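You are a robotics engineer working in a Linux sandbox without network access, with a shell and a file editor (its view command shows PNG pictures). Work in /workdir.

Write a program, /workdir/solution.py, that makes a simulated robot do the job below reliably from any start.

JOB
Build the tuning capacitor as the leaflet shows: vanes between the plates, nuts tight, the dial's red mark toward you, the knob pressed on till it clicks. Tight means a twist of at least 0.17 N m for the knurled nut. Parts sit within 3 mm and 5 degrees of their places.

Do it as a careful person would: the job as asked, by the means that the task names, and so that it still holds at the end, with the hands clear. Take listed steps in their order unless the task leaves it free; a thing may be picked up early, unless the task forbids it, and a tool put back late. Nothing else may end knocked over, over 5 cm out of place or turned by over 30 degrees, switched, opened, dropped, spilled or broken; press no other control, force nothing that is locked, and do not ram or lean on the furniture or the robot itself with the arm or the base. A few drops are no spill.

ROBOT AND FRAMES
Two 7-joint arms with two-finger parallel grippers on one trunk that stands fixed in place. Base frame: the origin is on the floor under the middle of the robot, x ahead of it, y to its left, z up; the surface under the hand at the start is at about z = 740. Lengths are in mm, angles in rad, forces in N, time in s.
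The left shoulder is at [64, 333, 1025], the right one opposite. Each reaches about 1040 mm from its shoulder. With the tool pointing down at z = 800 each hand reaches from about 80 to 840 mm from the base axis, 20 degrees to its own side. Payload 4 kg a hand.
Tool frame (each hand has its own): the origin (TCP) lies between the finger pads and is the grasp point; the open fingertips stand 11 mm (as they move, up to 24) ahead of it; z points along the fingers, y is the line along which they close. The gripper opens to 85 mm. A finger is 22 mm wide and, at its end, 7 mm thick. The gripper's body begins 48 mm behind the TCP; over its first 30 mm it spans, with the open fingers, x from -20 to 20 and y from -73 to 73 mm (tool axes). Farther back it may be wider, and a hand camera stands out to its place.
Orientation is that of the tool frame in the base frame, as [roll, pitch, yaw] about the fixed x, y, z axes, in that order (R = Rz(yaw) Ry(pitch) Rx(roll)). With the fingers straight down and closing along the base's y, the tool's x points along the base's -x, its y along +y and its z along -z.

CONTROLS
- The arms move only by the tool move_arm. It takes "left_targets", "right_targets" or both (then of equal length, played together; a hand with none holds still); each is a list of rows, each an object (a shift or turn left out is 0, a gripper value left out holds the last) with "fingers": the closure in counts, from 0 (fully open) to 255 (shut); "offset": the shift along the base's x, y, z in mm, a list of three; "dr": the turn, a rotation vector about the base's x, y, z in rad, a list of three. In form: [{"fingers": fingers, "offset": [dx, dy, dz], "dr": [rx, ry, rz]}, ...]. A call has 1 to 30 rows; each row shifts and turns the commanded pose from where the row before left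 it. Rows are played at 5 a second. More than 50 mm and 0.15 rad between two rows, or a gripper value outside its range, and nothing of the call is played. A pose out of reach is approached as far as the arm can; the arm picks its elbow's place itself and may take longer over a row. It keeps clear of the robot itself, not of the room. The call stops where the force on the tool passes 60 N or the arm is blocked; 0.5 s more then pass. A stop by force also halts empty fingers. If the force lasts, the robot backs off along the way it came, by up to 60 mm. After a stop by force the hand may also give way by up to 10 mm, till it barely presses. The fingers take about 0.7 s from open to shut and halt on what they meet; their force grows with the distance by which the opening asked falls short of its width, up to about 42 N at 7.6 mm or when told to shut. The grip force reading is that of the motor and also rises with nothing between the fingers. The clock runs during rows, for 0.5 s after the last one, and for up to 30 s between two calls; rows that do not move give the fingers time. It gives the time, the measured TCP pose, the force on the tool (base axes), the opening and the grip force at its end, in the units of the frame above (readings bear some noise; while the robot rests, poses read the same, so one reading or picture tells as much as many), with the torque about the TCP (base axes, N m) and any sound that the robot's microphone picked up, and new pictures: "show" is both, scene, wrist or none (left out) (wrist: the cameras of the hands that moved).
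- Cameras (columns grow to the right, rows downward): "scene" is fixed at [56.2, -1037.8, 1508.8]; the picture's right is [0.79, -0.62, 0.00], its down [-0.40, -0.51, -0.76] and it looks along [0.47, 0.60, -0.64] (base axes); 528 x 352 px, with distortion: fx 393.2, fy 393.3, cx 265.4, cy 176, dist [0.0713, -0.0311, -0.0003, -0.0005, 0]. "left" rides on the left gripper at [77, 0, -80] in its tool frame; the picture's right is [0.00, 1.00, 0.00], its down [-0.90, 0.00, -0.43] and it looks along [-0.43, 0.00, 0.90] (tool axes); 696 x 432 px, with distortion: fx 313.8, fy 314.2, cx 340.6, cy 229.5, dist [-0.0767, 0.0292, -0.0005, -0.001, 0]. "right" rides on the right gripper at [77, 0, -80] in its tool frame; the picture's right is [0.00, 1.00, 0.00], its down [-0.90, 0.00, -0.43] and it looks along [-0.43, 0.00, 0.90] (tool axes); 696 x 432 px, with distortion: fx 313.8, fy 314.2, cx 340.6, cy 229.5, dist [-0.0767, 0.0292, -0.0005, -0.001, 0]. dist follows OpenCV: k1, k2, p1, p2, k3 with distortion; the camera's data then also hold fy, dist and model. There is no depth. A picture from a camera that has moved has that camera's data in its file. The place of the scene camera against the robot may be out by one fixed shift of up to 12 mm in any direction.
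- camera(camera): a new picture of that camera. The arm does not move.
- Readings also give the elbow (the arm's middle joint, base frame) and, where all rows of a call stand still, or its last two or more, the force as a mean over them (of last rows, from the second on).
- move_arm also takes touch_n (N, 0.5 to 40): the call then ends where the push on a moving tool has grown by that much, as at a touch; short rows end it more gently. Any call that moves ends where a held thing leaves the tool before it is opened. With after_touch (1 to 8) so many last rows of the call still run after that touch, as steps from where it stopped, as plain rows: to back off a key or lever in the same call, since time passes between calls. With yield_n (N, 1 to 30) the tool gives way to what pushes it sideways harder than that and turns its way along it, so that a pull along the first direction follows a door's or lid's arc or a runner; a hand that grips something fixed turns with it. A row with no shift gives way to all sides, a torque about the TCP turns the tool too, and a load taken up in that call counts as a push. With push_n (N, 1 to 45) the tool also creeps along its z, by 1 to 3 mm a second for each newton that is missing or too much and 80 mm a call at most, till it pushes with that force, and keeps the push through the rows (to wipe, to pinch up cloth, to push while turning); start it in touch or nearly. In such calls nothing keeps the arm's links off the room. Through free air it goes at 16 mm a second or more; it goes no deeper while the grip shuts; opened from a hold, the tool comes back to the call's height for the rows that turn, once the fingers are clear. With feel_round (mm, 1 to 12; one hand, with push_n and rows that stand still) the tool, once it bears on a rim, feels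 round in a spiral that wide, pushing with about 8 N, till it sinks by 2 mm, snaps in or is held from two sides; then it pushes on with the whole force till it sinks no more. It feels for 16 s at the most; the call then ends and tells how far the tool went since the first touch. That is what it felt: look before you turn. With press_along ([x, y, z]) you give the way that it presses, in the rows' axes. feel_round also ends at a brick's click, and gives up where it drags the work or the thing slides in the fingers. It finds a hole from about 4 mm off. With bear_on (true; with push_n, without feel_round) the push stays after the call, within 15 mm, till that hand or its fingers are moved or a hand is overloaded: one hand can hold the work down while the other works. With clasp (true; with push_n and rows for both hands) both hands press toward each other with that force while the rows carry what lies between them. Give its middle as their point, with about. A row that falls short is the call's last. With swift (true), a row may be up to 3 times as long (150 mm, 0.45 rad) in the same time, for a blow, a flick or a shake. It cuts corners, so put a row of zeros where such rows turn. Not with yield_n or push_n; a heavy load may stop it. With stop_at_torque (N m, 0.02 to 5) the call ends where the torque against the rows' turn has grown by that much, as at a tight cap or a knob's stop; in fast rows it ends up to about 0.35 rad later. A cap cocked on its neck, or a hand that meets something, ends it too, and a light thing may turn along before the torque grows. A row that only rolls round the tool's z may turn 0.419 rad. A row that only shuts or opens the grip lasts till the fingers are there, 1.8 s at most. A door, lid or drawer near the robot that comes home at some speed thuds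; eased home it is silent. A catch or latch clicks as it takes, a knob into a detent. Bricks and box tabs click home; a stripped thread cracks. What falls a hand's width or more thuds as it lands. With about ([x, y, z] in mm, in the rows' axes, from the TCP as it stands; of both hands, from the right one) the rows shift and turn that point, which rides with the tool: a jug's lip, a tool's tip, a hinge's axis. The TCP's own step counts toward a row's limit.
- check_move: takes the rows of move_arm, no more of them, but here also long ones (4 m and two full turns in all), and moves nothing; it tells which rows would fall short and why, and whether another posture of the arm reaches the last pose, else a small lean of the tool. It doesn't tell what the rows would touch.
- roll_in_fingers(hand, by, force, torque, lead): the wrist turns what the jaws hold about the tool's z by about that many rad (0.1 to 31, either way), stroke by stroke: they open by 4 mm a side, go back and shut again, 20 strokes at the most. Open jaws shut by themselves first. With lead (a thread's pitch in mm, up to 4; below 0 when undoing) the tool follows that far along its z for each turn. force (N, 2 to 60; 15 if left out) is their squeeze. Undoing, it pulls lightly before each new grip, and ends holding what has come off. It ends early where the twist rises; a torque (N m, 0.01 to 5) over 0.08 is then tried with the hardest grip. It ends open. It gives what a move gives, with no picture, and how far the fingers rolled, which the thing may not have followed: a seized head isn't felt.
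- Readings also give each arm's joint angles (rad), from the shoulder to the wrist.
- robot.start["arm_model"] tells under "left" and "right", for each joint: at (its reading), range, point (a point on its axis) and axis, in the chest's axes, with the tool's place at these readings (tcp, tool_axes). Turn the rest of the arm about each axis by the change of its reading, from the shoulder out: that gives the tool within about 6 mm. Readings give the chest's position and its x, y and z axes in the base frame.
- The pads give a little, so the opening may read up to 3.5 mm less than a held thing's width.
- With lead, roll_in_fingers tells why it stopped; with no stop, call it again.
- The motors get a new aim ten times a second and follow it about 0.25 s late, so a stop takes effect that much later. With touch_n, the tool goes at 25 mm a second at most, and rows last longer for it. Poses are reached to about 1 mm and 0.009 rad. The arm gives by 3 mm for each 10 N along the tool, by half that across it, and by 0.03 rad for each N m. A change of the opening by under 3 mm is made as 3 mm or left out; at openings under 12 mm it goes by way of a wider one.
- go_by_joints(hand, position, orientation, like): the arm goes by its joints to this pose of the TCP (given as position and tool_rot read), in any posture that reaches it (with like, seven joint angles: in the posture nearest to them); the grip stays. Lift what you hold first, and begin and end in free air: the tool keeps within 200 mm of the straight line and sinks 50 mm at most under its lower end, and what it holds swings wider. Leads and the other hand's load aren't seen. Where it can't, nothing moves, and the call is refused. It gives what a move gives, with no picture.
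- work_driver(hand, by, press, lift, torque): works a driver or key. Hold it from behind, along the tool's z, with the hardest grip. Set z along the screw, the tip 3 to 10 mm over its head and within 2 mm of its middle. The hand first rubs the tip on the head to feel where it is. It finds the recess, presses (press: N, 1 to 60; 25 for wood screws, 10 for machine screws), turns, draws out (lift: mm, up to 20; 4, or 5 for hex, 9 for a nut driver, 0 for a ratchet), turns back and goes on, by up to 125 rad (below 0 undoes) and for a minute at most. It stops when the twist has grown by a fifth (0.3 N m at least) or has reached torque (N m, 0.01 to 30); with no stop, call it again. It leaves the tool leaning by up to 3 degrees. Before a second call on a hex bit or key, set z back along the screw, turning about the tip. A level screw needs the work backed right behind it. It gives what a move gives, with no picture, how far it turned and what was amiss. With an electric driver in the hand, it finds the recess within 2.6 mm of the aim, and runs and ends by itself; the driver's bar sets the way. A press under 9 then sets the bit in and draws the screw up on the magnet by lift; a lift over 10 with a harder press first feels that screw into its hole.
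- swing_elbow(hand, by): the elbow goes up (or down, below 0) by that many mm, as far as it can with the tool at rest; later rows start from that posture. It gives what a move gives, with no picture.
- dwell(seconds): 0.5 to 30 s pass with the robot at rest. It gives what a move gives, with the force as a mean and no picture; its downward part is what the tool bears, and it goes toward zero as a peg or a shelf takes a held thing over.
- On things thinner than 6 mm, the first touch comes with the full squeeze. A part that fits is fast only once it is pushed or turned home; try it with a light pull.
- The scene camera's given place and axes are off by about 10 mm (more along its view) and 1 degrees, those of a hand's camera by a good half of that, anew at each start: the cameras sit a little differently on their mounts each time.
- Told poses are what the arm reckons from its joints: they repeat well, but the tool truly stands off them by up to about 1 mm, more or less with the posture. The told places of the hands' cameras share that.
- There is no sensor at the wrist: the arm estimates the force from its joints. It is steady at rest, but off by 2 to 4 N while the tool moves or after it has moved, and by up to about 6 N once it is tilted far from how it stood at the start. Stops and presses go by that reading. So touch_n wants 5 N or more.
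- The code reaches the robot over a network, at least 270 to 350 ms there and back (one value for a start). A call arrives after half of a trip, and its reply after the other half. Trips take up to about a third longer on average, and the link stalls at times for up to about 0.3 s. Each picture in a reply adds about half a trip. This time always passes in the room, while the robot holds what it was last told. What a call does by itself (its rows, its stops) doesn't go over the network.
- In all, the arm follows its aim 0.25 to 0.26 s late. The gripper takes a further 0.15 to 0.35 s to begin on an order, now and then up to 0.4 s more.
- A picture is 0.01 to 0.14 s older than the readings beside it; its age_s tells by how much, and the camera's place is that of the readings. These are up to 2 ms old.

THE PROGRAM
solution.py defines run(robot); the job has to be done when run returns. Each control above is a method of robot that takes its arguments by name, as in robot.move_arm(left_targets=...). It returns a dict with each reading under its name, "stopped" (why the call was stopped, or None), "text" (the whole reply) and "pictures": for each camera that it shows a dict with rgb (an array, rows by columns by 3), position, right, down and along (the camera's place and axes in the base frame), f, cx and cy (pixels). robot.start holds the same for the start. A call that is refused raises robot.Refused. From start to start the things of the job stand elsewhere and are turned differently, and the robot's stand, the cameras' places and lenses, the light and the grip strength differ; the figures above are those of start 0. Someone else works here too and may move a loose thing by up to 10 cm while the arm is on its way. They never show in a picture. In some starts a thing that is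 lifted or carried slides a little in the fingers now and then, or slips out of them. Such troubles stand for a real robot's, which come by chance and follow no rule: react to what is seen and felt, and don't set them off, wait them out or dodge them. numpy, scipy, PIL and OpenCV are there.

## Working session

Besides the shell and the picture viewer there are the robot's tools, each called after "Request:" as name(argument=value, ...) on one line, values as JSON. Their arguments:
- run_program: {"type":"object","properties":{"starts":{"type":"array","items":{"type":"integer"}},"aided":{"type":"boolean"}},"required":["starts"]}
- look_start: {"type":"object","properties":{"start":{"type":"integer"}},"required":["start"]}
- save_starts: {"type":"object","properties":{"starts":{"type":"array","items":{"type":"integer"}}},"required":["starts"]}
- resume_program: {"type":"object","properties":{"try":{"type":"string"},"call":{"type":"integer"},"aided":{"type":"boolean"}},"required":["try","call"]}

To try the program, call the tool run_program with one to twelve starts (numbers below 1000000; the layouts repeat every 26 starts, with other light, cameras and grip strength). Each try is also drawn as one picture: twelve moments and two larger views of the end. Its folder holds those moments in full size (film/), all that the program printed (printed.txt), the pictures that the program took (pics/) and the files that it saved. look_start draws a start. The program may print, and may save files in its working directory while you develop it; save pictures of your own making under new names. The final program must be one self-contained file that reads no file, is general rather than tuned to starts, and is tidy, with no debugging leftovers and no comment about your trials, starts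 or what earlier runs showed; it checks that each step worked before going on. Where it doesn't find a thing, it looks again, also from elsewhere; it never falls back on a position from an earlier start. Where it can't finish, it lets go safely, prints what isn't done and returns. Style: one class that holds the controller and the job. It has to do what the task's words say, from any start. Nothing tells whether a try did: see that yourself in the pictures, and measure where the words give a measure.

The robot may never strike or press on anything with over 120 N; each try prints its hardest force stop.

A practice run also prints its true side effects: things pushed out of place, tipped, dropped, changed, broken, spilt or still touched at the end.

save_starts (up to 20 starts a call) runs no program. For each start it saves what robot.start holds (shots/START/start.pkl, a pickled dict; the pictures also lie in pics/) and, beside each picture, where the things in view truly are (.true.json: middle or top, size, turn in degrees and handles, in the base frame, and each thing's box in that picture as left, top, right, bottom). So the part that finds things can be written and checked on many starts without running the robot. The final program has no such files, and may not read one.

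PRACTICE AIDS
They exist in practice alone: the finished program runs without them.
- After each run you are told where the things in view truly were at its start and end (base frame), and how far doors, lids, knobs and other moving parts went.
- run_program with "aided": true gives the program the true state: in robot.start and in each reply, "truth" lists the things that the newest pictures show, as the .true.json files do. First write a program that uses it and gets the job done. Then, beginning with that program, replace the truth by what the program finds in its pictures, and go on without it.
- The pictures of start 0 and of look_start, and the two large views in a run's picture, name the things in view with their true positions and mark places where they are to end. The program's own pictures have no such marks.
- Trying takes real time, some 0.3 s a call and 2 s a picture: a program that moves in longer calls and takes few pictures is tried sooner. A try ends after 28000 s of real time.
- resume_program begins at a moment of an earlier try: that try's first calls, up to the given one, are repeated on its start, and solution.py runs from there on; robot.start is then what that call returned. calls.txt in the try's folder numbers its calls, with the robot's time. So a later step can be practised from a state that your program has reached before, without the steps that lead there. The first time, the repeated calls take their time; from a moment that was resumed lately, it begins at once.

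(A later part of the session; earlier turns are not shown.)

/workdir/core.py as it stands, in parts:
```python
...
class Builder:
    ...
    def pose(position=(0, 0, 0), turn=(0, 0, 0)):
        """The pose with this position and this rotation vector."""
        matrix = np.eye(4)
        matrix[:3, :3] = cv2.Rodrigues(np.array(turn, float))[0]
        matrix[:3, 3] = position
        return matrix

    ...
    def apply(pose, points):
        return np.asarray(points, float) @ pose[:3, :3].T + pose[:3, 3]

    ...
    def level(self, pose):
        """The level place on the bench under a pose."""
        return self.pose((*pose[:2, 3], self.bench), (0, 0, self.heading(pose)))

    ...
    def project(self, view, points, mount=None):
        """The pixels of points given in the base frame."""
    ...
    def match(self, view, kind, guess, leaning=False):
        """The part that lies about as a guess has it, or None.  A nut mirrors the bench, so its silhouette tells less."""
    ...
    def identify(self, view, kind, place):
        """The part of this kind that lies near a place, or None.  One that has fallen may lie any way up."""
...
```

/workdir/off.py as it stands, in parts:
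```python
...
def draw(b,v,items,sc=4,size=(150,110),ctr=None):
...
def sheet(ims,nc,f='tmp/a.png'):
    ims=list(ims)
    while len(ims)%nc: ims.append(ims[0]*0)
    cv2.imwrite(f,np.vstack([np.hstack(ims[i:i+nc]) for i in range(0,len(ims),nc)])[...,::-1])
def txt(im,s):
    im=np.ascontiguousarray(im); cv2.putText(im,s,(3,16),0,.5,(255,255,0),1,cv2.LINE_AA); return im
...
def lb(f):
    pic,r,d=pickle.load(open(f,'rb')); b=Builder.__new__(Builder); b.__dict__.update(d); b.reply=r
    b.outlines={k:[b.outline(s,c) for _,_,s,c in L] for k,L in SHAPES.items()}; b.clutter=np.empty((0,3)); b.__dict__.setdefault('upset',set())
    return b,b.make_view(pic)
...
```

Request:
run_program(starts=[26,27,28,29,30,31,32,33,34,35,36,37])

```text
start 26: the program ran to its end; ended at 1156 s after 415 calls; force stops 0; side effects: none; picture: runs/024_start26/film.png
truly, at the start (base frame, mm): stator plate middle [449.0, -380.0, 745.0], turned -79.0 degrees; rotor vane middle [428.0, -633.0, 745.0], turned -116.0 degrees; stator plate middle [352.0, -306.0, 745.0], turned -72.0 degrees; rotor vane middle [354.0, -602.0, 745.0], turned -122.0 degrees; stator plate middle [517.0, -376.0, 745.0], turned -92.0 degrees; rotor vane middle [542.0, -636.0, 745.0], turned -112.0 degrees; stator plate middle [494.0, -242.0, 745.0], turned -67.0 degrees; rotor vane middle [473.0, -718.0, 745.0], turned -86.0 degrees; stator plate middle [618.0, -406.0, 745.0], turned -80.0 degrees; rotor vane middle [620.0, -646.0, 745.0], turned -57.0 degrees; stator plate middle [614.0, -252.0, 745.0], turned -74.0 degrees; ceramic bridge middle [419.0, -497.0, 746.0], turned 80.0 degrees; tuning dial middle [606.0, -722.0, 745.0], turned 2.0 degrees; knurled nut middle [400.0,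 -718.0, 748.0], turned 102.0 degrees; knurled nut middle [533.0, -778.0, 748.0], turned 104.0 degrees; tuning knob middle [665.0, -781.0, 749.0], turned 20.0 degrees
truly, at the end (base frame, mm): stator plate middle [543.0, -520.0, 778.0], turned -90.0 degrees; rotor vane middle [534.0, -520.0, 781.0], turned -90.0 degrees; stator plate middle [543.0, -520.0, 787.0], turned -90.0 degrees; rotor vane middle [534.0, -520.0, 790.0], turned -90.0 degrees; stator plate middle [543.0, -520.0, 760.0], turned -90.0 degrees; rotor vane middle [534.0, -520.0, 772.0], turned -90.0 degrees; stator plate middle [543.0, -520.0, 796.0], turned -90.0 degrees; stator plate middle [543.0, -520.0, 769.0], turned -90.0 degrees; stator plate middle [543.0, -520.0, 805.0], turned -90.0 degrees; ceramic bridge middle [534.0, -520.0, 815.0], turned -90.0 degrees; tuning dial middle [525.0, -520.0, 825.0], turned -89.0 degrees; knurled nut middle [543.0, -557.0, 829.0], turned -149.0 degrees; knurled nut middle [543.0, -483.0, 829.0], turned -104.0 degrees; tuning knob middle [525.0, -520.0, 840.0], turned -125.0 degrees; tuning capacitor leaflet middle [811.0, -491.0, 873.0], turned -76.0 degrees; signal lamp middle [571.0, -38.0, 768.0], turned -90.0 degrees
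The capacitor is built.
DONE 415

start 27: the program ran to its end; ended at 1193 s after 401 calls; force stops 0; side effects: none; picture: runs/024_start27/film.png
truly, at the start (base frame, mm): stator plate middle [365.0, -428.0, 745.0], turned -121.0 degrees; rotor vane middle [476.0, -631.0, 745.0], turned -99.0 degrees; stator plate middle [446.0, -341.0, 745.0], turned -91.0 degrees; rotor vane middle [444.0, -707.0, 745.0], turned -96.0 degrees; stator plate middle [506.0, -401.0, 745.0], turned -94.0 degrees; rotor vane middle [535.0, -632.0, 745.0], turned -85.0 degrees; stator plate middle [538.0, -274.0, 745.0], turned 105.0 degrees; rotor vane middle [537.0, -712.0, 745.0], turned -71.0 degrees; stator plate middle [583.0, -393.0, 745.0], turned -120.0 degrees; rotor vane middle [655.0, -510.0, 745.0], turned -58.0 degrees; stator plate middle [707.0, -281.0, 745.0], turned -73.0 degrees; ceramic bridge middle [397.0, -586.0, 746.0], turned 89.0 degrees; tuning dial middle [677.0, -696.0, 745.0], turned 6.0 degrees; knurled nut middle [401.0, -788.0, 748.0], turned -21.0 degrees; knurled nut middle [503.0, -838.0, 748.0], turned 115.0 degrees; tuning knob middle [567.0, -781.0, 749.0], turned 100.0 degrees
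truly, at the end (base frame, mm): stator plate middle [543.0, -520.0, 778.0], turned -90.0 degrees; stator plate middle [543.0, -519.0, 787.0], turned -90.0 degrees; stator plate middle [543.0, -520.0, 760.0], turned -90.0 degrees; stator plate middle [543.0, -520.0, 796.0], turned -90.0 degrees; stator plate middle [543.0, -520.0, 769.0], turned -90.0 degrees; rotor vane middle [534.0, -520.0, 781.0], turned -91.0 degrees; stator plate middle [543.0, -520.0, 805.0], turned -90.0 degrees; ceramic bridge middle [534.0, -520.0, 815.0], turned -90.0 degrees; tuning dial middle [525.0, -520.0, 825.0], turned -90.0 degrees; knurled nut middle [543.0, -557.0, 829.0], turned 89.0 degrees; knurled nut middle [543.0, -483.0, 829.0], turned -75.0 degrees; tuning knob middle [525.0, -520.0, 840.0], turned -39.0 degrees; white resistor plug middle [459.0, -38.0, 765.0], turned -90.0 degrees; orange blade fuse middle [515.0, -38.0, 763.0], turned -90.0 degrees; signal lamp middle [571.0, -38.0, 768.0], turned -90.0 degrees; signal lamp middle [459.0, -92.0, 768.0], turned -90.0 degrees
The capacitor is built.
DONE 401

start 28: the program ran to its end; ended at 1145 s after 412 calls; force stops 0; side effects: none; picture: runs/024_start28/film.png
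truly, at the start (base frame, mm): stator plate middle [403.0, -384.0, 745.0], turned 89.0 degrees; rotor vane middle [401.0, -482.0, 745.0], turned -63.0 degrees; stator plate middle [460.0, -265.0, 745.0], turned -115.0 degrees; rotor vane middle [468.0, -606.0, 745.0], turned -84.0 degrees; stator plate middle [536.0, -328.0, 745.0], turned -83.0 degrees; rotor vane middle [539.0, -581.0, 745.0], turned -67.0 degrees; stator plate middle [537.0, -200.0, 745.0], turned -90.0 degrees; rotor vane middle [508.0, -684.0, 745.0], turned -114.0 degrees; stator plate middle [629.0, -351.0, 745.0], turned -75.0 degrees; rotor vane middle [611.0, -579.0, 745.0], turned -80.0 degrees; stator plate middle [739.0, -249.0, 745.0], turned -68.0 degrees; ceramic bridge middle [625.0, -484.0, 746.0], turned -76.0 degrees; tuning dial middle [575.0, -701.0, 745.0], turned -3.0 degrees; knurled nut middle [390.0, -741.0, 748.0], turned 24.0 degrees; knurled nut middle [409.0, -620.0, 748.0], turned 117.0 degrees; tuning knob middle [548.0, -759.0, 749.0], turned 80.0 degrees
truly, at the end (base frame, mm): stator plate middle [543.0, -470.0, 769.0], turned -90.0 degrees; rotor vane middle [534.0, -470.0, 781.0], turned -90.0 degrees; stator plate middle [543.0, -470.0, 787.0], turned -90.0 degrees; rotor vane middle [534.0, -469.0, 790.0], turned -90.0 degrees; stator plate middle [543.0, -470.0, 760.0], turned -90.0 degrees; rotor vane middle [534.0, -470.0, 772.0], turned -91.0 degrees; stator plate middle [543.0, -469.0, 796.0], turned -90.0 degrees; rotor vane middle [534.0, -470.0, 799.0], turned -90.0 degrees; stator plate middle [543.0, -470.0, 778.0], turned -90.0 degrees; rotor vane middle [534.0, -470.0, 808.0], turned -90.0 degrees; stator plate middle [543.0, -469.0,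 805.0], turned -90.0 degrees; ceramic bridge middle [534.0, -470.0, 815.0], turned -90.0 degrees; tuning dial middle [525.0, -470.0, 825.0], turned -91.0 degrees; knurled nut middle [543.0, -433.0, 829.0], turned -158.0 degrees; knurled nut middle [543.0, -507.0, 829.0], turned -143.0 degrees; tuning knob middle [525.0, -470.0, 840.0], turned -58.0 degrees
The capacitor is built.
DONE 412

start 29: the program ran to its end; ended at 1226 s after 436 calls; force stops 0; side effects: none; picture: runs/024_start29/film.png
truly, at the start (base frame, mm): stator plate middle [532.0, -321.0, 745.0], turned -89.0 degrees; rotor vane middle [434.0, -567.0, 745.0], turned -69.0 degrees; stator plate middle [393.0, -261.0, 745.0], turned -106.0 degrees; rotor vane middle [522.0, -634.0, 745.0], turned -86.0 degrees; stator plate middle [598.0, -328.0, 745.0], turned -93.0 degrees; rotor vane middle [689.0, -446.0, 745.0], turned -51.0 degrees; stator plate middle [521.0, -201.0, 745.0], turned -86.0 degrees; rotor vane middle [592.0, -676.0, 745.0], turned -90.0 degrees; stator plate middle [687.0, -338.0, 745.0], turned -72.0 degrees; rotor vane middle [646.0, -592.0, 745.0], turned -102.0 degrees; stator plate middle [691.0, -222.0, 745.0], turned -87.0 degrees; ceramic bridge middle [440.0, -390.0, 746.0], turned 104.0 degrees; tuning dial middle [724.0, -684.0, 745.0], turned -8.0 degrees; knurled nut middle [449.0, -633.0, 748.0], turned 63.0 degrees; knurled nut middle [480.0, -776.0, 748.0], turned 67.0 degrees; tuning knob middle [560.0, -777.0, 749.0], turned 65.0 degrees
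truly, at the end (base frame, mm): stator plate middle [593.0, -470.0, 769.0], turned -90.0 degrees; rotor vane middle [584.0, -470.0, 799.0], turned -90.0 degrees; stator plate middle [593.0, -470.0, 796.0], turned -90.0 degrees; rotor vane middle [584.0, -470.0, 790.0], turned -90.0 degrees; stator plate middle [593.0, -470.0, 760.0], turned -90.0 degrees; rotor vane middle [584.0, -470.0, 772.0], turned -90.0 degrees; stator plate middle [593.0, -470.0, 787.0], turned -90.0 degrees; rotor vane middle [584.0, -470.0, 808.0], turned -90.0 degrees; stator plate middle [593.0, -470.0, 778.0], turned -90.0 degrees; rotor vane middle [584.0, -470.0, 781.0], turned -90.0 degrees; stator plate middle [593.0, -470.0, 805.0], turned -90.0 degrees; ceramic bridge middle [585.0, -470.0, 815.0], turned -90.0 degrees; tuning dial middle [575.0, -470.0, 825.0], turned -90.0 degrees; knurled nut middle [593.0, -507.0, 829.0], turned 163.0 degrees; knurled nut middle [593.0, -433.0, 829.0], turned -99.0 degrees; tuning knob middle [575.0, -470.0, 840.0], turned 101.0 degrees
The capacitor is built.
DONE 436

start 30: the program ran to its end; ended at 1291 s after 450 calls; force stops 0; side effects: none; picture: runs/024_start30/film.png
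truly, at the start (base frame, mm): stator plate middle [505.0, -357.0, 745.0], turned -96.0 degrees; rotor vane middle [502.0, -568.0, 745.0], turned -111.0 degrees; stator plate middle [407.0, -304.0, 745.0], turned -125.0 degrees; rotor vane middle [391.0, -579.0, 745.0], turned -130.0 degrees; stator plate middle [573.0, -334.0, 745.0], turned -102.0 degrees; rotor vane middle [688.0, -474.0, 745.0], turned -97.0 degrees; stator plate middle [516.0, -194.0, 745.0], turned -107.0 degrees; rotor vane middle [577.0, -656.0, 745.0], turned -110.0 degrees; stator plate middle [672.0, -354.0, 745.0], turned 107.0 degrees; rotor vane middle [635.0, -571.0, 745.0], turned 69.0 degrees; stator plate middle [655.0, -206.0, 745.0], turned -59.0 degrees; ceramic bridge middle [411.0, -430.0, 746.0], turned 125.0 degrees; tuning dial middle [708.0, -583.0, 745.0], turned -27.0 degrees; knurled nut middle [529.0, -786.0, 748.0], turned 111.0 degrees; knurled nut middle [683.0, -763.0, 748.0], turned 82.0 degrees; tuning knob middle [771.0, -690.0, 749.0], turned 84.0 degrees
truly, at the end (base frame, mm): stator plate middle [593.0, -470.0, 760.0], turned -90.0 degrees; rotor vane middle [584.0, -470.0, 790.0], turned -90.0 degrees; stator plate middle [593.0, -470.0, 787.0], turned -90.0 degrees; rotor vane middle [584.0, -470.0, 808.0], turned -90.0 degrees; stator plate middle [593.0, -470.0, 769.0], turned -90.0 degrees; rotor vane middle [584.0, -470.0, 772.0], turned -90.0 degrees; stator plate middle [593.0, -470.0, 805.0], turned -90.0 degrees; rotor vane middle [584.0, -469.0, 799.0], turned -90.0 degrees; stator plate middle [593.0, -470.0, 778.0], turned -90.0 degrees; rotor vane middle [584.0, -470.0, 781.0], turned -90.0 degrees; stator plate middle [593.0, -470.0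, 796.0], turned -91.0 degrees; ceramic bridge middle [585.0, -470.0, 815.0], turned -90.0 degrees; tuning dial middle [575.0, -470.0, 825.0], turned -89.0 degrees; knurled nut middle [593.0, -433.0, 829.0], turned -75.0 degrees; knurled nut middle [593.0, -507.0, 829.0], turned 171.0 degrees; tuning knob middle [575.0, -470.0, 840.0], turned -76.0 degrees
The capacitor is built.
DONE 450

start 31: the program ran to its end; ended at 1219 s after 430 calls; force stops 0; side effects: none; picture: runs/024_start31/film.png
truly, at the start (base frame, mm): stator plate middle [444.0, -360.0, 745.0], turned -68.0 degrees; rotor vane middle [460.0, -598.0, 745.0], turned -67.0 degrees; stator plate middle [451.0, -222.0, 745.0], turned -87.0 degrees; rotor vane middle [530.0, -663.0, 745.0], turned -90.0 degrees; stator plate middle [592.0, -333.0, 745.0], turned -86.0 degrees; rotor vane middle [567.0, -584.0, 745.0], turned -59.0 degrees; stator plate middle [546.0, -187.0, 745.0], turned -82.0 degrees; rotor vane middle [599.0, -686.0, 745.0], turned -93.0 degrees; stator plate middle [707.0, -412.0, 745.0], turned -92.0 degrees; rotor vane middle [694.0, -593.0, 745.0], turned 172.0 degrees; stator plate middle [613.0, -205.0, 745.0], turned -103.0 degrees; ceramic bridge middle [403.0, -489.0, 746.0], turned 25.0 degrees; tuning dial middle [674.0, -675.0, 745.0], turned -25.0 degrees; knurled nut middle [425.0, -759.0, 748.0], turned 127.0 degrees; knurled nut middle [524.0, -773.0, 748.0], turned 73.0 degrees; tuning knob middle [654.0, -742.0, 749.0], turned 77.0 degrees
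truly, at the end (base frame, mm): stator plate middle [593.0, -470.0, 778.0], turned -90.0 degrees; stator plate middle [593.0, -470.0, 796.0], turned -90.0 degrees; stator plate middle [593.0, -470.0, 760.0], turned -90.0 degrees; stator plate middle [593.0, -470.0, 805.0], turned -90.0 degrees; stator plate middle [593.0, -470.0, 769.0], turned -90.0 degrees; rotor vane middle [584.0, -470.0, 781.0], turned -90.0 degrees; stator plate middle [593.0, -470.0, 787.0], turned -91.0 degrees; ceramic bridge middle [584.0, -470.0, 815.0], turned -90.0 degrees; tuning dial middle [575.0, -470.0, 825.0], turned -87.0 degrees; knurled nut middle [593.0, -433.0, 829.0], turned -67.0 degrees; knurled nut middle [593.0, -507.0, 829.0], turned 179.0 degrees; tuning knob middle [575.0, -470.0, 840.0], turned -74.0 degrees; white resistor plug middle [509.0, 12.0, 765.0], turned -90.0 degrees; signal lamp middle [509.0, -42.0, 768.0], turned -90.0 degrees; tuning capacitor leaflet middle [868.0, -403.0, 873.0], turned -83.0 degrees; orange blade fuse middle [565.0, 12.0, 763.0], turned -90.0 degrees
The capacitor is built.
DONE 430

start 32: the program ran to its end; ended at 1169 s after 404 calls; force stops 0; side effects: none; picture: runs/024_start32/film.png
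truly, at the start (base frame, mm): stator plate middle [450.0, -333.0, 745.0], turned -58.0 degrees; rotor vane middle [434.0, -467.0, 745.0], turned -88.0 degrees; stator plate middle [484.0, -191.0, 745.0], turned -120.0 degrees; rotor vane middle [521.0, -703.0, 745.0], turned -108.0 degrees; stator plate middle [568.0, -344.0, 745.0], turned -78.0 degrees; rotor vane middle [497.0, -568.0, 745.0], turned -84.0 degrees; stator plate middle [584.0, -190.0, 745.0], turned -66.0 degrees; rotor vane middle [588.0, -681.0, 745.0], turned 1.0 degrees; stator plate middle [655.0, -328.0, 745.0], turned -89.0 degrees; rotor vane middle [638.0, -583.0, 745.0], turned -71.0 degrees; stator plate middle [689.0, -189.0, 745.0], turned -63.0 degrees; ceramic bridge middle [678.0, -432.0, 746.0], turned -15.0 degrees; tuning dial middle [665.0, -698.0, 745.0], turned 12.0 degrees; knurled nut middle [433.0, -740.0, 748.0], turned 117.0 degrees; knurled nut middle [538.0, -788.0, 748.0], turned 100.0 degrees; tuning knob middle [645.0, -766.0, 749.0], turned 80.0 degrees
truly, at the end (base frame, mm): stator plate middle [593.0, -470.0, 778.0], turned -90.0 degrees; rotor vane middle [584.0, -470.0, 790.0], turned -90.0 degrees; stator plate middle [593.0, -470.0, 787.0], turned -90.0 degrees; rotor vane middle [584.0, -470.0, 808.0], turned -90.0 degrees; stator plate middle [593.0, -470.0, 760.0], turned -91.0 degrees; rotor vane middle [584.0, -470.0, 781.0], turned -90.0 degrees; stator plate middle [593.0, -470.0, 796.0], turned -90.0 degrees; rotor vane middle [584.0, -470.0, 799.0], turned -90.0 degrees; stator plate middle [593.0, -470.0, 769.0], turned -90.0 degrees; rotor vane middle [583.0, -470.0, 772.0], turned -90.0 degrees; stator plate middle [593.0, -470.0,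 805.0], turned -90.0 degrees; ceramic bridge middle [584.0, -470.0, 815.0], turned -90.0 degrees; tuning dial middle [575.0, -470.0, 825.0], turned -91.0 degrees; knurled nut middle [593.0, -507.0, 829.0], turned -133.0 degrees; knurled nut middle [593.0, -433.0, 829.0], turned -106.0 degrees; tuning knob middle [575.0, -470.0, 840.0], turned 30.0 degrees
The capacitor is built.
DONE 404

start 33: the program ran to its end; ended at 1163 s after 411 calls; force stops 0; side effects: none; picture: runs/024_start33/film.png
truly, at the start (base frame, mm): stator plate middle [477.0, -418.0, 745.0], turned -107.0 degrees; rotor vane middle [448.0, -585.0, 745.0], turned -81.0 degrees; stator plate middle [522.0, -196.0, 745.0], turned -82.0 degrees; rotor vane middle [523.0, -647.0, 745.0], turned -96.0 degrees; stator plate middle [565.0, -327.0, 745.0], turned -107.0 degrees; rotor vane middle [589.0, -599.0, 745.0], turned -90.0 degrees; stator plate middle [592.0, -207.0, 745.0], turned -91.0 degrees; rotor vane middle [578.0, -707.0, 745.0], turned -88.0 degrees; stator plate middle [657.0, -330.0, 745.0], turned 5.0 degrees; rotor vane middle [701.0, -580.0, 745.0], turned -95.0 degrees; stator plate middle [661.0, -228.0, 745.0], turned -72.0 degrees; ceramic bridge middle [707.0, -485.0, 746.0], turned -85.0 degrees; tuning dial middle [695.0, -666.0, 745.0], turned 24.0 degrees; knurled nut middle [388.0, -659.0, 748.0], turned 112.0 degrees; knurled nut middle [503.0, -735.0, 748.0], turned 67.0 degrees; tuning knob middle [671.0, -729.0, 749.0], turned 85.0 degrees
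truly, at the end (base frame, mm): stator plate middle [593.0, -470.0, 760.0], turned -90.0 degrees; rotor vane middle [584.0, -470.0, 790.0], turned -90.0 degrees; stator plate middle [593.0, -470.0, 805.0], turned -90.0 degrees; rotor vane middle [584.0, -470.0, 799.0], turned -91.0 degrees; stator plate middle [593.0, -470.0, 769.0], turned -90.0 degrees; rotor vane middle [584.0, -470.0, 772.0], turned -90.0 degrees; stator plate middle [593.0, -470.0, 796.0], turned -90.0 degrees; rotor vane middle [584.0, -470.0, 808.0], turned -90.0 degrees; stator plate middle [593.0, -470.0, 778.0], turned -90.0 degrees; rotor vane middle [584.0, -470.0, 781.0], turned -91.0 degrees; stator plate middle [593.0, -470.0, 787.0], turned -90.0 degrees; ceramic bridge middle [584.0, -470.0, 815.0], turned -90.0 degrees; tuning dial middle [575.0, -470.0, 825.0], turned -89.0 degrees; knurled nut middle [593.0, -507.0, 829.0], turned -147.0 degrees; knurled nut middle [593.0, -433.0, 829.0], turned -141.0 degrees; tuning knob middle [575.0, -470.0, 840.0], turned 26.0 degrees
The capacitor is built.
DONE 411

start 34: the program ran to its end; ended at 1163 s after 402 calls; force stops 0; side effects: none; picture: runs/024_start34/film.png
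truly, at the start (base frame, mm): stator plate middle [516.0, -389.0, 745.0], turned -79.0 degrees; rotor vane middle [495.0, -607.0, 745.0], turned -105.0 degrees; stator plate middle [495.0, -271.0, 745.0], turned -84.0 degrees; rotor vane middle [456.0, -734.0, 745.0], turned -117.0 degrees; stator plate middle [603.0, -398.0, 745.0], turned -91.0 degrees; rotor vane middle [578.0, -624.0, 745.0], turned -78.0 degrees; stator plate middle [569.0, -266.0, 745.0], turned -86.0 degrees; rotor vane middle [543.0, -733.0, 745.0], turned -64.0 degrees; stator plate middle [694.0, -438.0, 745.0], turned -68.0 degrees; rotor vane middle [690.0, -545.0, 745.0], turned -81.0 degrees; stator plate middle [711.0, -272.0, 745.0], turned 77.0 degrees; ceramic bridge middle [458.0, -509.0, 746.0], turned -115.0 degrees; tuning dial middle [678.0, -693.0, 745.0], turned 135.0 degrees; knurled nut middle [509.0, -817.0, 748.0], turned 65.0 degrees; knurled nut middle [704.0, -799.0, 748.0], turned 102.0 degrees; tuning knob middle [606.0, -747.0, 749.0], turned 104.0 degrees
truly, at the end (base frame, mm): stator plate middle [593.0, -520.0, 769.0], turned -90.0 degrees; rotor vane middle [584.0, -520.0, 790.0], turned -91.0 degrees; stator plate middle [593.0, -520.0, 796.0], turned -90.0 degrees; stator plate middle [593.0, -520.0, 760.0], turned -90.0 degrees; rotor vane middle [584.0, -519.0, 772.0], turned -90.0 degrees; stator plate middle [593.0, -519.0, 787.0], turned -90.0 degrees; stator plate middle [593.0, -520.0, 778.0], turned -90.0 degrees; rotor vane middle [584.0, -520.0, 781.0], turned -90.0 degrees; stator plate middle [593.0, -520.0, 805.0], turned -90.0 degrees; ceramic bridge middle [585.0, -519.0, 815.0], turned -90.0 degrees; tuning dial middle [576.0,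 -520.0, 825.0], turned -90.0 degrees; knurled nut middle [593.0, -557.0, 829.0], turned 176.0 degrees; knurled nut middle [593.0, -483.0, 829.0], turned -75.0 degrees; tuning knob middle [575.0, -520.0, 840.0], turned -36.0 degrees; white resistor plug middle [509.0, -38.0, 765.0], turned -90.0 degrees; tuning capacitor leaflet middle [864.0, -645.0, 873.0], turned -83.0 degrees
The capacitor is built.
DONE 402

start 35: the program ran to its end; ended at 1133 s after 402 calls; force stops 0; side effects: none; picture: runs/024_start35/film.png
truly, at the start (base frame, mm): stator plate middle [415.0, -430.0, 745.0], turned -106.0 degrees; rotor vane middle [418.0, -537.0, 745.0], turned -73.0 degrees; stator plate middle [443.0, -281.0, 745.0], turned -118.0 degrees; rotor vane middle [482.0, -658.0, 745.0], turned -78.0 degrees; stator plate middle [595.0, -334.0, 745.0], turned -102.0 degrees; rotor vane middle [571.0, -576.0, 745.0], turned -92.0 degrees; stator plate middle [592.0, -205.0, 745.0], turned -77.0 degrees; rotor vane middle [597.0, -651.0, 745.0], turned -94.0 degrees; stator plate middle [685.0, -328.0, 745.0], turned -73.0 degrees; rotor vane middle [682.0, -558.0, 745.0], turned -84.0 degrees; stator plate middle [709.0, -205.0, 745.0], turned -104.0 degrees; ceramic bridge middle [714.0, -457.0, 746.0], turned -85.0 degrees; tuning dial middle [690.0, -676.0, 745.0], turned -6.0 degrees; knurled nut middle [384.0, -705.0, 748.0], turned 72.0 degrees; knurled nut middle [523.0, -742.0, 748.0], turned 95.0 degrees; tuning knob middle [667.0, -744.0, 749.0], turned 32.0 degrees
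truly, at the end (base frame, mm): stator plate middle [593.0, -470.0, 769.0], turned -91.0 degrees; rotor vane middle [584.0, -470.0, 790.0], turned -90.0 degrees; stator plate middle [593.0, -470.0, 787.0], turned -90.0 degrees; rotor vane middle [584.0, -470.0, 808.0], turned -90.0 degrees; stator plate middle [593.0, -470.0, 760.0], turned -91.0 degrees; rotor vane middle [584.0, -470.0, 772.0], turned -90.0 degrees; stator plate middle [593.0, -470.0, 796.0], turned -90.0 degrees; rotor vane middle [584.0, -470.0, 799.0], turned -90.0 degrees; stator plate middle [593.0, -470.0, 778.0], turned -90.0 degrees; rotor vane middle [584.0, -470.0, 781.0], turned -90.0 degrees; stator plate middle [593.0, -470.0, 805.0], turned -90.0 degrees; ceramic bridge middle [584.0, -470.0, 815.0], turned -90.0 degrees; tuning dial middle [575.0, -470.0, 825.0], turned -92.0 degrees; knurled nut middle [593.0, -433.0, 829.0], turned -103.0 degrees; knurled nut middle [593.0, -507.0, 829.0], turned -165.0 degrees; tuning knob middle [575.0, -470.0, 840.0], turned -110.0 degrees
The capacitor is built.
DONE 402

start 36: the program ran to its end; ended at 1154 s after 412 calls; force stops 0; side effects: none; picture: runs/024_start36/film.png
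truly, at the start (base frame, mm): stator plate middle [524.0, -351.0, 745.0], turned -89.0 degrees; rotor vane middle [448.0, -548.0, 745.0], turned -74.0 degrees; stator plate middle [521.0, -239.0, 745.0], turned -95.0 degrees; rotor vane middle [521.0, -706.0, 745.0], turned -93.0 degrees; stator plate middle [586.0, -342.0, 745.0], turned -85.0 degrees; rotor vane middle [576.0, -591.0, 745.0], turned -54.0 degrees; stator plate middle [596.0, -205.0, 745.0], turned -78.0 degrees; rotor vane middle [600.0, -682.0, 745.0], turned 23.0 degrees; stator plate middle [679.0, -369.0, 745.0], turned -93.0 degrees; rotor vane middle [655.0, -585.0, 745.0], turned -85.0 degrees; stator plate middle [703.0, -241.0, 745.0], turned -61.0 degrees; ceramic bridge middle [449.0, -426.0, 746.0], turned -104.0 degrees; tuning dial middle [677.0, -653.0, 745.0], turned -90.0 degrees; knurled nut middle [424.0, -705.0, 748.0], turned 62.0 degrees; knurled nut middle [566.0, -769.0, 748.0], turned -58.0 degrees; tuning knob middle [677.0, -752.0, 749.0], turned 87.0 degrees
truly, at the end (base frame, mm): stator plate middle [593.0, -470.0, 769.0], turned -90.0 degrees; rotor vane middle [584.0, -470.0, 790.0], turned -90.0 degrees; stator plate middle [593.0, -470.0, 787.0], turned -90.0 degrees; stator plate middle [593.0, -470.0, 760.0], turned -90.0 degrees; rotor vane middle [584.0, -470.0, 772.0], turned -90.0 degrees; stator plate middle [593.0, -470.0, 805.0], turned -90.0 degrees; rotor vane middle [584.0, -470.0, 799.0], turned -90.0 degrees; stator plate middle [593.0, -470.0, 778.0], turned -90.0 degrees; rotor vane middle [584.0, -470.0, 781.0], turned -90.0 degrees; stator plate middle [593.0, -470.0, 796.0], turned -90.0 degrees; ceramic bridge middle [584.0, -470.0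, 815.0], turned -90.0 degrees; tuning dial middle [575.0, -470.0, 825.0], turned -90.0 degrees; knurled nut middle [593.0, -507.0, 829.0], turned 173.0 degrees; knurled nut middle [593.0, -433.0, 829.0], turned 118.0 degrees; tuning knob middle [575.0, -470.0, 840.0], turned -63.0 degrees; tuning capacitor leaflet middle [828.0, -544.0, 873.0], turned -88.0 degrees
The capacitor is built.
DONE 412

start 37: the program ran to its end; ended at 1135 s after 393 calls; force stops 0; side effects: none; picture: runs/024_start37/film.png
truly, at the start (base frame, mm): stator plate middle [511.0, -336.0, 745.0], turned -103.0 degrees; rotor vane middle [473.0, -501.0, 745.0], turned -108.0 degrees; stator plate middle [440.0, -219.0, 745.0], turned -127.0 degrees; rotor vane middle [406.0, -625.0, 745.0], turned -74.0 degrees; stator plate middle [592.0, -342.0, 745.0], turned -89.0 degrees; rotor vane middle [533.0, -608.0, 745.0], turned -76.0 degrees; stator plate middle [546.0, -191.0, 745.0], turned -68.0 degrees; rotor vane middle [517.0, -689.0, 745.0], turned -73.0 degrees; stator plate middle [672.0, -368.0, 745.0], turned 137.0 degrees; rotor vane middle [704.0, -516.0, 745.0], turned -93.0 degrees; stator plate middle [630.0, -204.0, 745.0], turned -109.0 degrees; ceramic bridge middle [421.0, -350.0, 746.0], turned -116.0 degrees; tuning dial middle [588.0, -691.0, 745.0], turned -65.0 degrees; knurled nut middle [450.0, -745.0, 748.0], turned -175.0 degrees; knurled nut middle [507.0, -782.0, 748.0], turned 109.0 degrees; tuning knob middle [593.0, -627.0, 749.0], turned 81.0 degrees
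truly, at the end (base frame, mm): stator plate middle [593.0, -470.0, 778.0], turned -90.0 degrees; rotor vane middle [584.0, -470.0, 772.0], turned -90.0 degrees; stator plate middle [593.0, -469.0, 805.0], turned -90.0 degrees; stator plate middle [593.0, -470.0, 760.0], turned -91.0 degrees; rotor vane middle [584.0, -470.0, 790.0], turned -90.0 degrees; stator plate middle [593.0, -470.0, 796.0], turned -90.0 degrees; rotor vane middle [584.0, -470.0, 799.0], turned -90.0 degrees; stator plate middle [593.0, -470.0, 769.0], turned -90.0 degrees; rotor vane middle [584.0, -470.0, 781.0], turned -89.0 degrees; stator plate middle [593.0, -470.0, 787.0], turned -90.0 degrees; ceramic bridge middle [585.0, -470.0, 815.0], turned -90.0 degrees; tuning dial middle [575.0, -470.0, 825.0], turned -89.0 degrees; knurled nut middle [593.0, -507.0, 829.0], turned -64.0 degrees; knurled nut middle [593.0, -433.0, 829.0], turned -85.0 degrees; tuning knob middle [575.0, -470.0, 840.0], turned -68.0 degrees; tuning capacitor leaflet middle [851.0, -535.0, 873.0], turned -94.0 degrees
The capacitor is built.
DONE 393
```

```bash
cd /workdir; python3 lg.py $(cd runs; ls -d 024_*) | grep -v 'in hand knob\|pressed\|snap\|heap None' | cut -c1-150 | head -90; grep -h 'rolled' runs/024_start26/log.txt | cut -c1-230 | tail -8
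```

```text
===== 024_start26
 0 plate [35 t80] in hand plate 0.6 [0.1 0.7 -2.7 4.5 0.3 -0]
 5 vane [133 t247] approach vane [613.8 -651 739.4 0 0 32.4] None None 23 0 10
 5 vane [148 t275]    > stopped in row 15: TOUCH () F (1 1.7 -1.4) w 18.1 at [525.6 -520.1 114.4]
 5 vane [148 t275] lowered [0.3 -0.4 87.4 -0.1 -0.1 0.1]
 5 vane [150 t282] lowered [0.1 -0.6 82.5 0.1 0.1 0]
 8 plate [207 t378] in hand plate 0.7 [0.7 0.9 -3.1 4.3 0.2 0.2]
 8 plate [212 t385] aligned [0.5 0.9 -0.6 -0.1 0.1 0]
 9 vane [227 t415] heap [949.7 -5.8 739.4]
 9 vane [227 t415] survey 4 () 7 ()
 15 knob [385 t1101] set down knob [585.7 -719.8 739.4 0 0 50] [0.6 0.1 -0.2 0.1 0 0]
 15 knob [409 t1144]    > stopped in row 6: TOUCH () F (0.2 2.1 1.7) w 0 at [526.1 -519.8 135.4]
===== 024_start27
 6 plate [154 t286] approach plate [446.4 -341.5 738.7 0 0 -1.3] None None 31.1 0 10
 14 dial [361 t1122] in hand dial 0.6 [-0.1 -0.3 0 0 0 0]
 15 knob [395 t1181]    > stopped in row 6: TOUCH () F (-2.4 1.8 3.7) w 0 at [525.7 -520.4 135.6]
===== 024_start28
 0 plate [35 t83] set down bridge [624.9 -229.7 739.6 0 0 14] [0.4 -0.2 -0.2 0 0 0]
 5 vane [144 t276] approach vane [602 -579.9 739.4 0 0 10.5] None None 25 0 10
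 9 vane [236 t434] heap [547.5 -405.1 739.6]
 9 vane [236 t434] survey 4 () 7 ()
===== 024_start29
 6 plate [160 t301]    > stopped in row 5: the held thing left the tool () F (0.1 2.2 0.7) w 25.2 at [663.9 -260.3 152.9]
 6 plate [160 t301] LOST the part slipped out of the fingers
 6 plate [168 t323] survey 4 () 10 ()
 6 plate [177 t344] in hand plate 0.8 [1 0.3 -2.2 4.4 -1.9 0.1]
 13 nut [343 t846]    > stopped in row 6: TOUCH () F (0.7 1.6 2.4) w 23.5 at [592.9 -432.7 112.5]
 13 nut [343 t846] lowered [17.8 37 85.5 0.1 0 0]
 14 dial [368 t1091] set down dial [635 -649.7 739.6 0 0 81.5] [0.3 -0.2 0.2 0 -0.1 -0.1]
 15 knob [403 t1154] PUT BACK knob
 15 knob [406 t1164]    > stopped in row 20: TOUCH () F (-0.4 0.3 1.7) w 27.5 at [633.3 -329.7 34.4]
 15 knob [406 t1164] set down knob [635 -329.7 739.6 0 0 -0] [0 0.5 -7 0 -0.1 -0]
 15 knob [423 t1203]    > stopped in row 9: TOUCH () F (-0.5 1.5 2.2) w 27.5 at [575.4 -469.8 120.1]
 15 knob [423 t1203] lowered [0.1 -0.6 92.9 0.2 0.1 0]
===== 024_start30
 2 plate [76 t156]    > stopped in row 1: the held thing left the tool () F (0.6 0.3 -1.5) w 0 at [577.1 -310.1 57.9]
 2 plate [76 t156] LOST the part slipped out of the fingers
 2 plate [84 t177] survey 4 () 14 ()
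 11 bridge [282 t547]    > stopped in row 4: the held thing left the tool () F (-1 0 -0.7) w 30 at [412 -430.3 151.6]
 11 bridge [282 t547] LOST the part slipped out of the fingers
 11 bridge [290 t571] heap [596.3 -404.5 739.4]
 11 bridge [290 t571] survey 4 () 5 ()
 12 nut [322 t641] set down nut [614.3 -690.5 739.4 0 0 60.3] [-0.4 0 0 0 0.1 -0]
 15 knob [420 t1232] set down knob [654.3 -610.5 739.4 0 0 59.9] [0 0 -0.3 0.2 0.1 -0.1]
===== 024_start31
 2 plate [80 t162] in hand plate 0.8 [0 0.2 -1.5 3.1 -0.4 -0.1]
 4 plate [124 t243] aligned [-1.3 -0.2 -0.1 -0.1 0 0]
 11 bridge [271 t497] aligned [0.6 -1.3 -0.3 0.4 0 0.5]
 14 dial [357 t1062]    > stopped in row 14: TOUCH () F (0.1 0.2 3.3) w 17.8 at [575 -470 115.7]
 14 dial [357 t1062] lowered [-0.1 -0.2 88.1 -0.1 0 0.2]
 14 dial [359 t1070]    > stopped in row 4: TOUCH () F (0.7 0.3 3.6) w 17.8 at [574.9 -470 115.7]
 14 dial [359 t1070] lowered [-0.2 -0.2 88.1 -0.1 -0.1 0.2]
 14 dial [361 t1077]    > stopped in row 4: TOUCH () F (1.1 0.1 3.2) w 17.8 at [574.9 -470 115.7]
 14 dial [361 t1077] lowered [-0.2 -0.2 88.1 -0.1 -0.1 0.2]
 14 dial [363 t1084]    > stopped in row 4: TOUCH () F (1 0.4 2.0) w 17.8 at [574.9 -470 115.7]
 14 dial [363 t1084] lowered [-0.2 -0.2 88.1 -0.1 -0.1 0.2]
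 14 dial [369 t1095]    > stopped in row 15: TOUCH () F (0.9 0.3 2.7) w 17.8 at [575.3 -469.9 115.5]
 14 dial [369 t1095] lowered [0 0 87.9 0.1 0.2 -0.2]
 14 dial [371 t1102]    > stopped in row 4: TOUCH () F (1.3 0.3 3.1) w 17.8 at [575.3 -469.9 115.5]
 14 dial [371 t1102] lowered [0 0 87.9 0.1 0.2 -0.2]
 14 dial [373 t1110]    > stopped in row 4: TOUCH () F (1.1 0.3 3.4) w 17.8 at [575.1 -469.9 115.5]
 14 dial [373 t1110] lowered [-0.1 0 87.9 0.1 0 -0.2]
 14 dial [375 t1117]    > stopped in row 4: TOUCH () F (0.9 -0.8 2.4) w 17.8 at [575.1 -469.9 115.5]
 14 dial [375 t1117] lowered [-0.1 0 87.9 0.1 0 -0.2]
 14 dial [376 t1119] PUT BACK dial
 14 dial [379 t1128] set down dial [515 -330.2 738.6 0 0 -2.8] [0.6 -0.2 -0.2 -0.2 0.1 -0]
===== 024_start32
 6 plate [162 t312] approach plate [583.8 -190 739.5 0 0 23.5] None None 12.5 0 9
 7 vane [198 t380]    > stopped in row 14: TOUCH () F (0.4 -0.5 -0.2) w 18 at [575.1 -470.5 113.8]
 7 vane [198 t380] lowered [0 -0.9 87.4 -0.1 0 0]
 7 vane [200 t387] lowered [0 -0.9 82.5 -0.1 0 0]
 8 plate [216 t419] in hand plate 0.6 [-0.1 0 -1.1 -1.1 2 -0.5]
 12 nut [305 t582] aligned [-0.9 -0.3 -0.1 -0.3 -0.1 -0.1]
===== 024_start33
 1 vane [49 t106] approach vane [579.5 -597.9 739.6 0 0 0.9] None None 18.3 0 15
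 6 plate [165 t325] in hand plate 0 [-0.1 0.9 -0.2 -4.8 -1.2 -1]
 6 plate [165 t325] PUT BACK plate
 6 plate [168 t331]    > stopped in row 7: TOUCH () F (-1.3 0.2 -0.3) w 36 at [636.7 -366.5 79.1]
 6 plate [168 t331] set down plate [635.3 -329.9 739.7 0 0 0.3] [-10 2.5 -53.6 0 -0.9 0.4]
 6 plate [172 t342] approach plate [635.3 -329.9 739.7 0 0 0.3] None None 38.1 0 10
 14 dial [371 t1093] in hand dial 0.5 [0.2 0 0 0 -0.1 0]
===== 024_start34
 1 vane [61 t127] aligned [0.5 -0.9 -0.7 -0.1 -0.2 0.2]
 13 nut [320 t814] set down nut [515.5 -799.7 739.6 0 0 49.9] [-0.3 -0.6 0 0 0.2 -0.1]
 13 nut [337 t848]    > stopped in row 6: TOUCH () F (-1.3 0.1 0.0) w 23.5 at [593.4 -482.8 113.1]
 13 nut [337 t848] lowered [18.3 36.7 85.7 0.1 -0.1 -0.1]
 14 dial [362 t1091] in hand dial 0.6 [-0.7 0.4 0 0 0 -0.1]
 14 dial [365 t1095] in hand dial 0.6 [-0.1 0 0 0.1 0 -0]
 14 dial [369 t1103] in hand dial 0.6 [0 0 0 0 0 -0.1]
===== 024_start35
[318 t770]    > the twist at the wrist rose to the torque asked for (fingers rolled: 0.716 strokes: 2) F (-0.90 1.20 -0.20) w 35.70 at [544.00 -556.70 109.65]
[320 t784]    > the twist at the wrist rose to the torque asked for (fingers rolled: 0.035 strokes: 2) F (0.20 0.70 -1.00) w 35.70 at [543.50 -557.00 109.65]
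[342 t857]    >  (fingers rolled: 7.802 strokes: 4) F (-0.50 0.50 -0.10) w 35.30 at [543.50 -483.20 111.55]
[344 t902]    >  (fingers rolled: 7.802 strokes: 4) F (0.30 1.40 -0.80) w 35.30 at [543.30 -482.60 108.05]
[346 t938]    >  (fingers rolled: 7.802 strokes: 4) F (-0.60 1.70 -1.00) w 35.30 at [543.40 -482.90 108.35]
[348 t984]    >  (fingers rolled: 7.802 strokes: 4) F (1.10 2.50 0.40) w 35.30 at [543.30 -483.00 108.15]
[350 t1027]    > the twist at the wrist rose to the torque asked for (fingers rolled: 7.138 strokes: 5) F (0.30 0.20 -0.60) w 35.30 at [543.50 -481.90 108.55]
[352 t1041]    > the twist at the wrist rose to the torque asked for (fingers rolled: 0.017 strokes: 2) F (0.60 0.20 0.00) w 35.30 at [543.30 -483.20 108.95]
```

View /workdir/runs/024_start31/film.png

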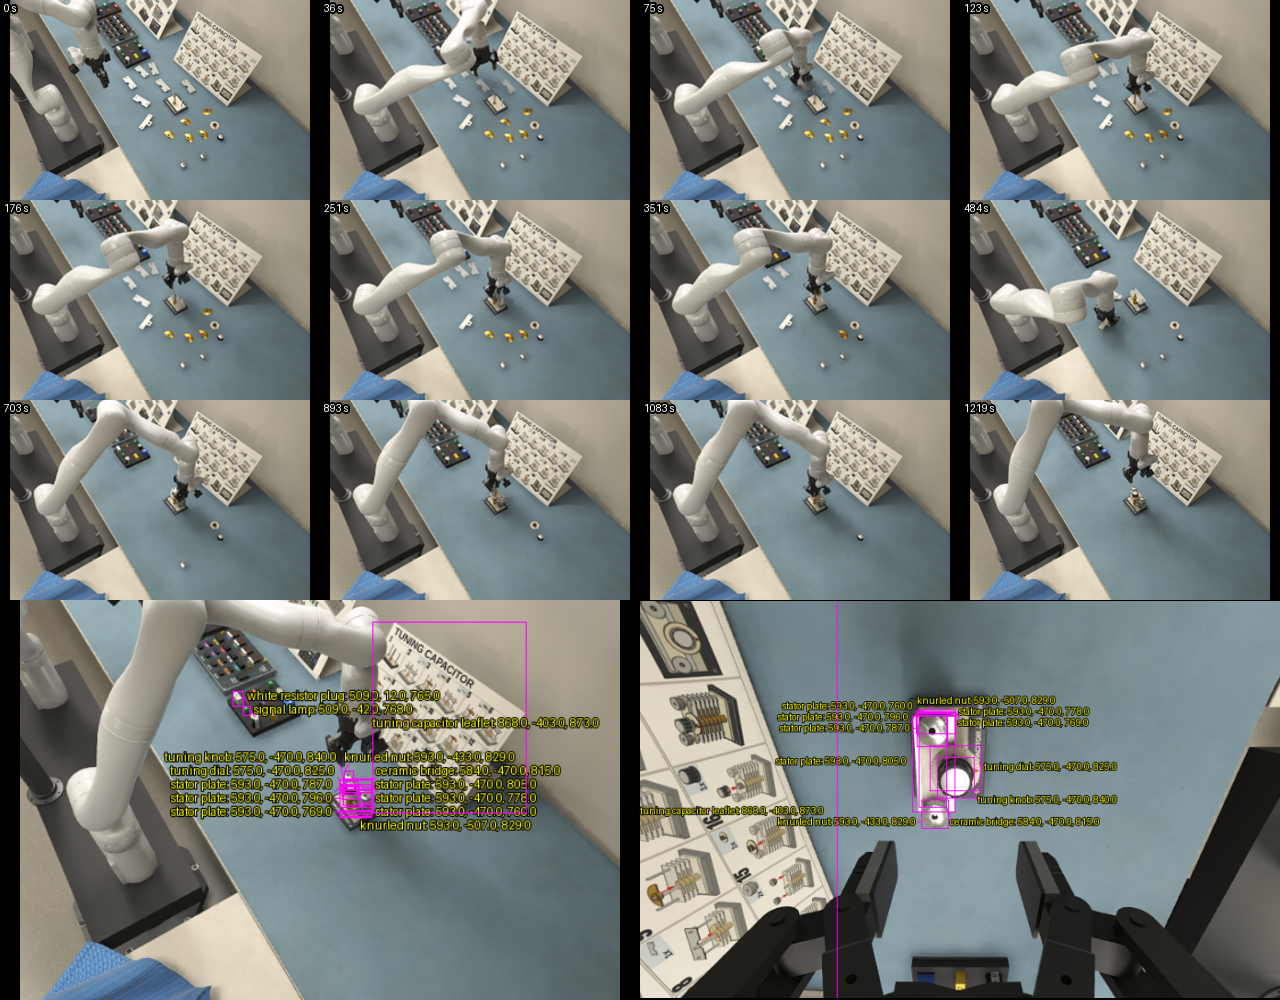

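```bash
cd /workdir && python3 lg.py 024_start35 024_start36 024_start37 | grep -v 'in hand knob\|pressed\|snap\|heap None' | cut -c1-150 | head -30; grep -ho 'heard: [a-z, ]*' runs/02[0-4]*/log.txt | sort | uniq -c; grep -n 'approach dial\|in hand dial' runs/024_start31/log.txt | cut -c1-150; cat > t23.py <<'E'
from off import *
import re
ims=[]
for s in (31,26,35):
    d='runs/024_start%d'%s
    for l in open(d+'/log.txt'):
        m=re.match(r'\[(\d+) t\d+\] (approach|in hand) dial',l)
        if not m or len(ims)>=12: continue
        b,v=lb(d+'/v%03d.pkl'%int(m[1]))
        if m[2]=='approach':
            p=[p for p in b.loose if p.kind=='dial'][0]; p=b.identify(v,'dial',b.level(p.pose)); pose=p.pose; first=True
        else:
            if not first: continue
            first=False; pose=v.tool@b.carried.held
        im=np.ascontiguousarray(draw(b,v,[('dial',pose)],4,(100,100),ctr=b.project(v,pose[:3,3]))[::-1,::-1])
        c=np.round(b.project(v,pose[:3,3])-50)
        P=(b.project(v,b.apply(pose,[(-11,0,1.6),(-23,0,1.6)]))-c)*4+1.5
        cv2.line(im,tuple((P[0]*8).astype(int)),tuple((P[1]*8).astype(int)),(0,255,255),1,cv2.LINE_AA,3)
        ims.append(txt(im[::-1,::-1],'%d %s'%(s,m[1])))
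sheet(ims,4)
E
python3 t23.py
```

```text
===== 024_start35
 1 vane [56 t117] in hand vane 0.8 [0.4 -1.4 0 0 0.3 0.8]
 7 vane [182 t334] in hand vane 0.8 [1.6 -0.4 0 -0.1 0.1 -0]
 8 plate [203 t370] in hand plate 0.7 [0.5 -0.1 -1.5 1.3 -1.9 -0.1]
 10 plate [257 t461] seated plate 0.9 [0.1 0 -2.2 0.4 0.7 0.2] 0 None
 14 dial [351 t1038] in hand dial 0.6 [0.6 -0.9 0 0.2 0 -0.6]
 14 dial [358 t1050] in hand dial 0.6 [0 -0.1 0 0 0 0.9]
 15 knob [372 t1078] set down knob [595.4 -711.1 738.8 0 0 60] [-0.1 -0.3 0.1 0 -0.1 0.1]
===== 024_start36
 11 bridge [267 t485] approach bridge [456.3 -427.9 739.4 0 0 -13.7] None None 32.8 0 5
 12 nut [303 t548]    > stopped in row 6: TOUCH () F (-0.1 -0.2 0.7) w 24 at [592.7 -507.1 112.2]
 12 nut [303 t548] lowered [17.8 -36.7 85.2 -0.1 0.2 -0]
 15 knob [382 t1098] set down knob [614.3 -690 739.4 0 0 59.6] [0.3 0.1 -0.8 -0.2 -0.1 0.1]
===== 024_start37
 8 plate [217 t408] seated plate 0.9 [0 0.2 -2.2 0.7 -0.1 0] 0 None
 14 dial [360 t1074] in hand dial 0.6 [0 0 0 -0.1 0 0.5]
     21 heard: snap
      7 heard: thud
170:[344 t1038] approach dial [673.70 -674.43 738.35 0.00 0.00 65.64] [673.46 -674.59 738.38 0.00 0.00 64.48] 1.97 21.48 0.00 2
172:[351 t1052] in hand dial 0.76 [-0.18 -0.60 -0.02 -0.18 -0.20 0.40]
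173:[354 t1056] in hand dial 0.66 [0.31 -0.00 -0.01 -0.22 -0.08 1.16]
184:[366 t1088] in hand dial 0.70 [-0.02 0.02 -0.01 -0.07 -0.08 0.98]
197:[383 t1134] approach dial [515.07 -330.23 738.69 0.00 0.00 -2.84] [515.11 -330.89 738.47 0.00 0.00 9.52] 1.97 40.71 0.00 2
199:[390 t1146] in hand dial 0.84 [-0.15 0.44 -0.03 -0.26 0.03 -2.46]
200:[393 t1150] in hand dial 0.80 [0.04 -0.05 -0.03 -0.24 -0.02 0.61]
204:[397 t1158] in hand dial 0.83 [0.13 0.11 -0.03 -0.32 0.02 0.48]
```

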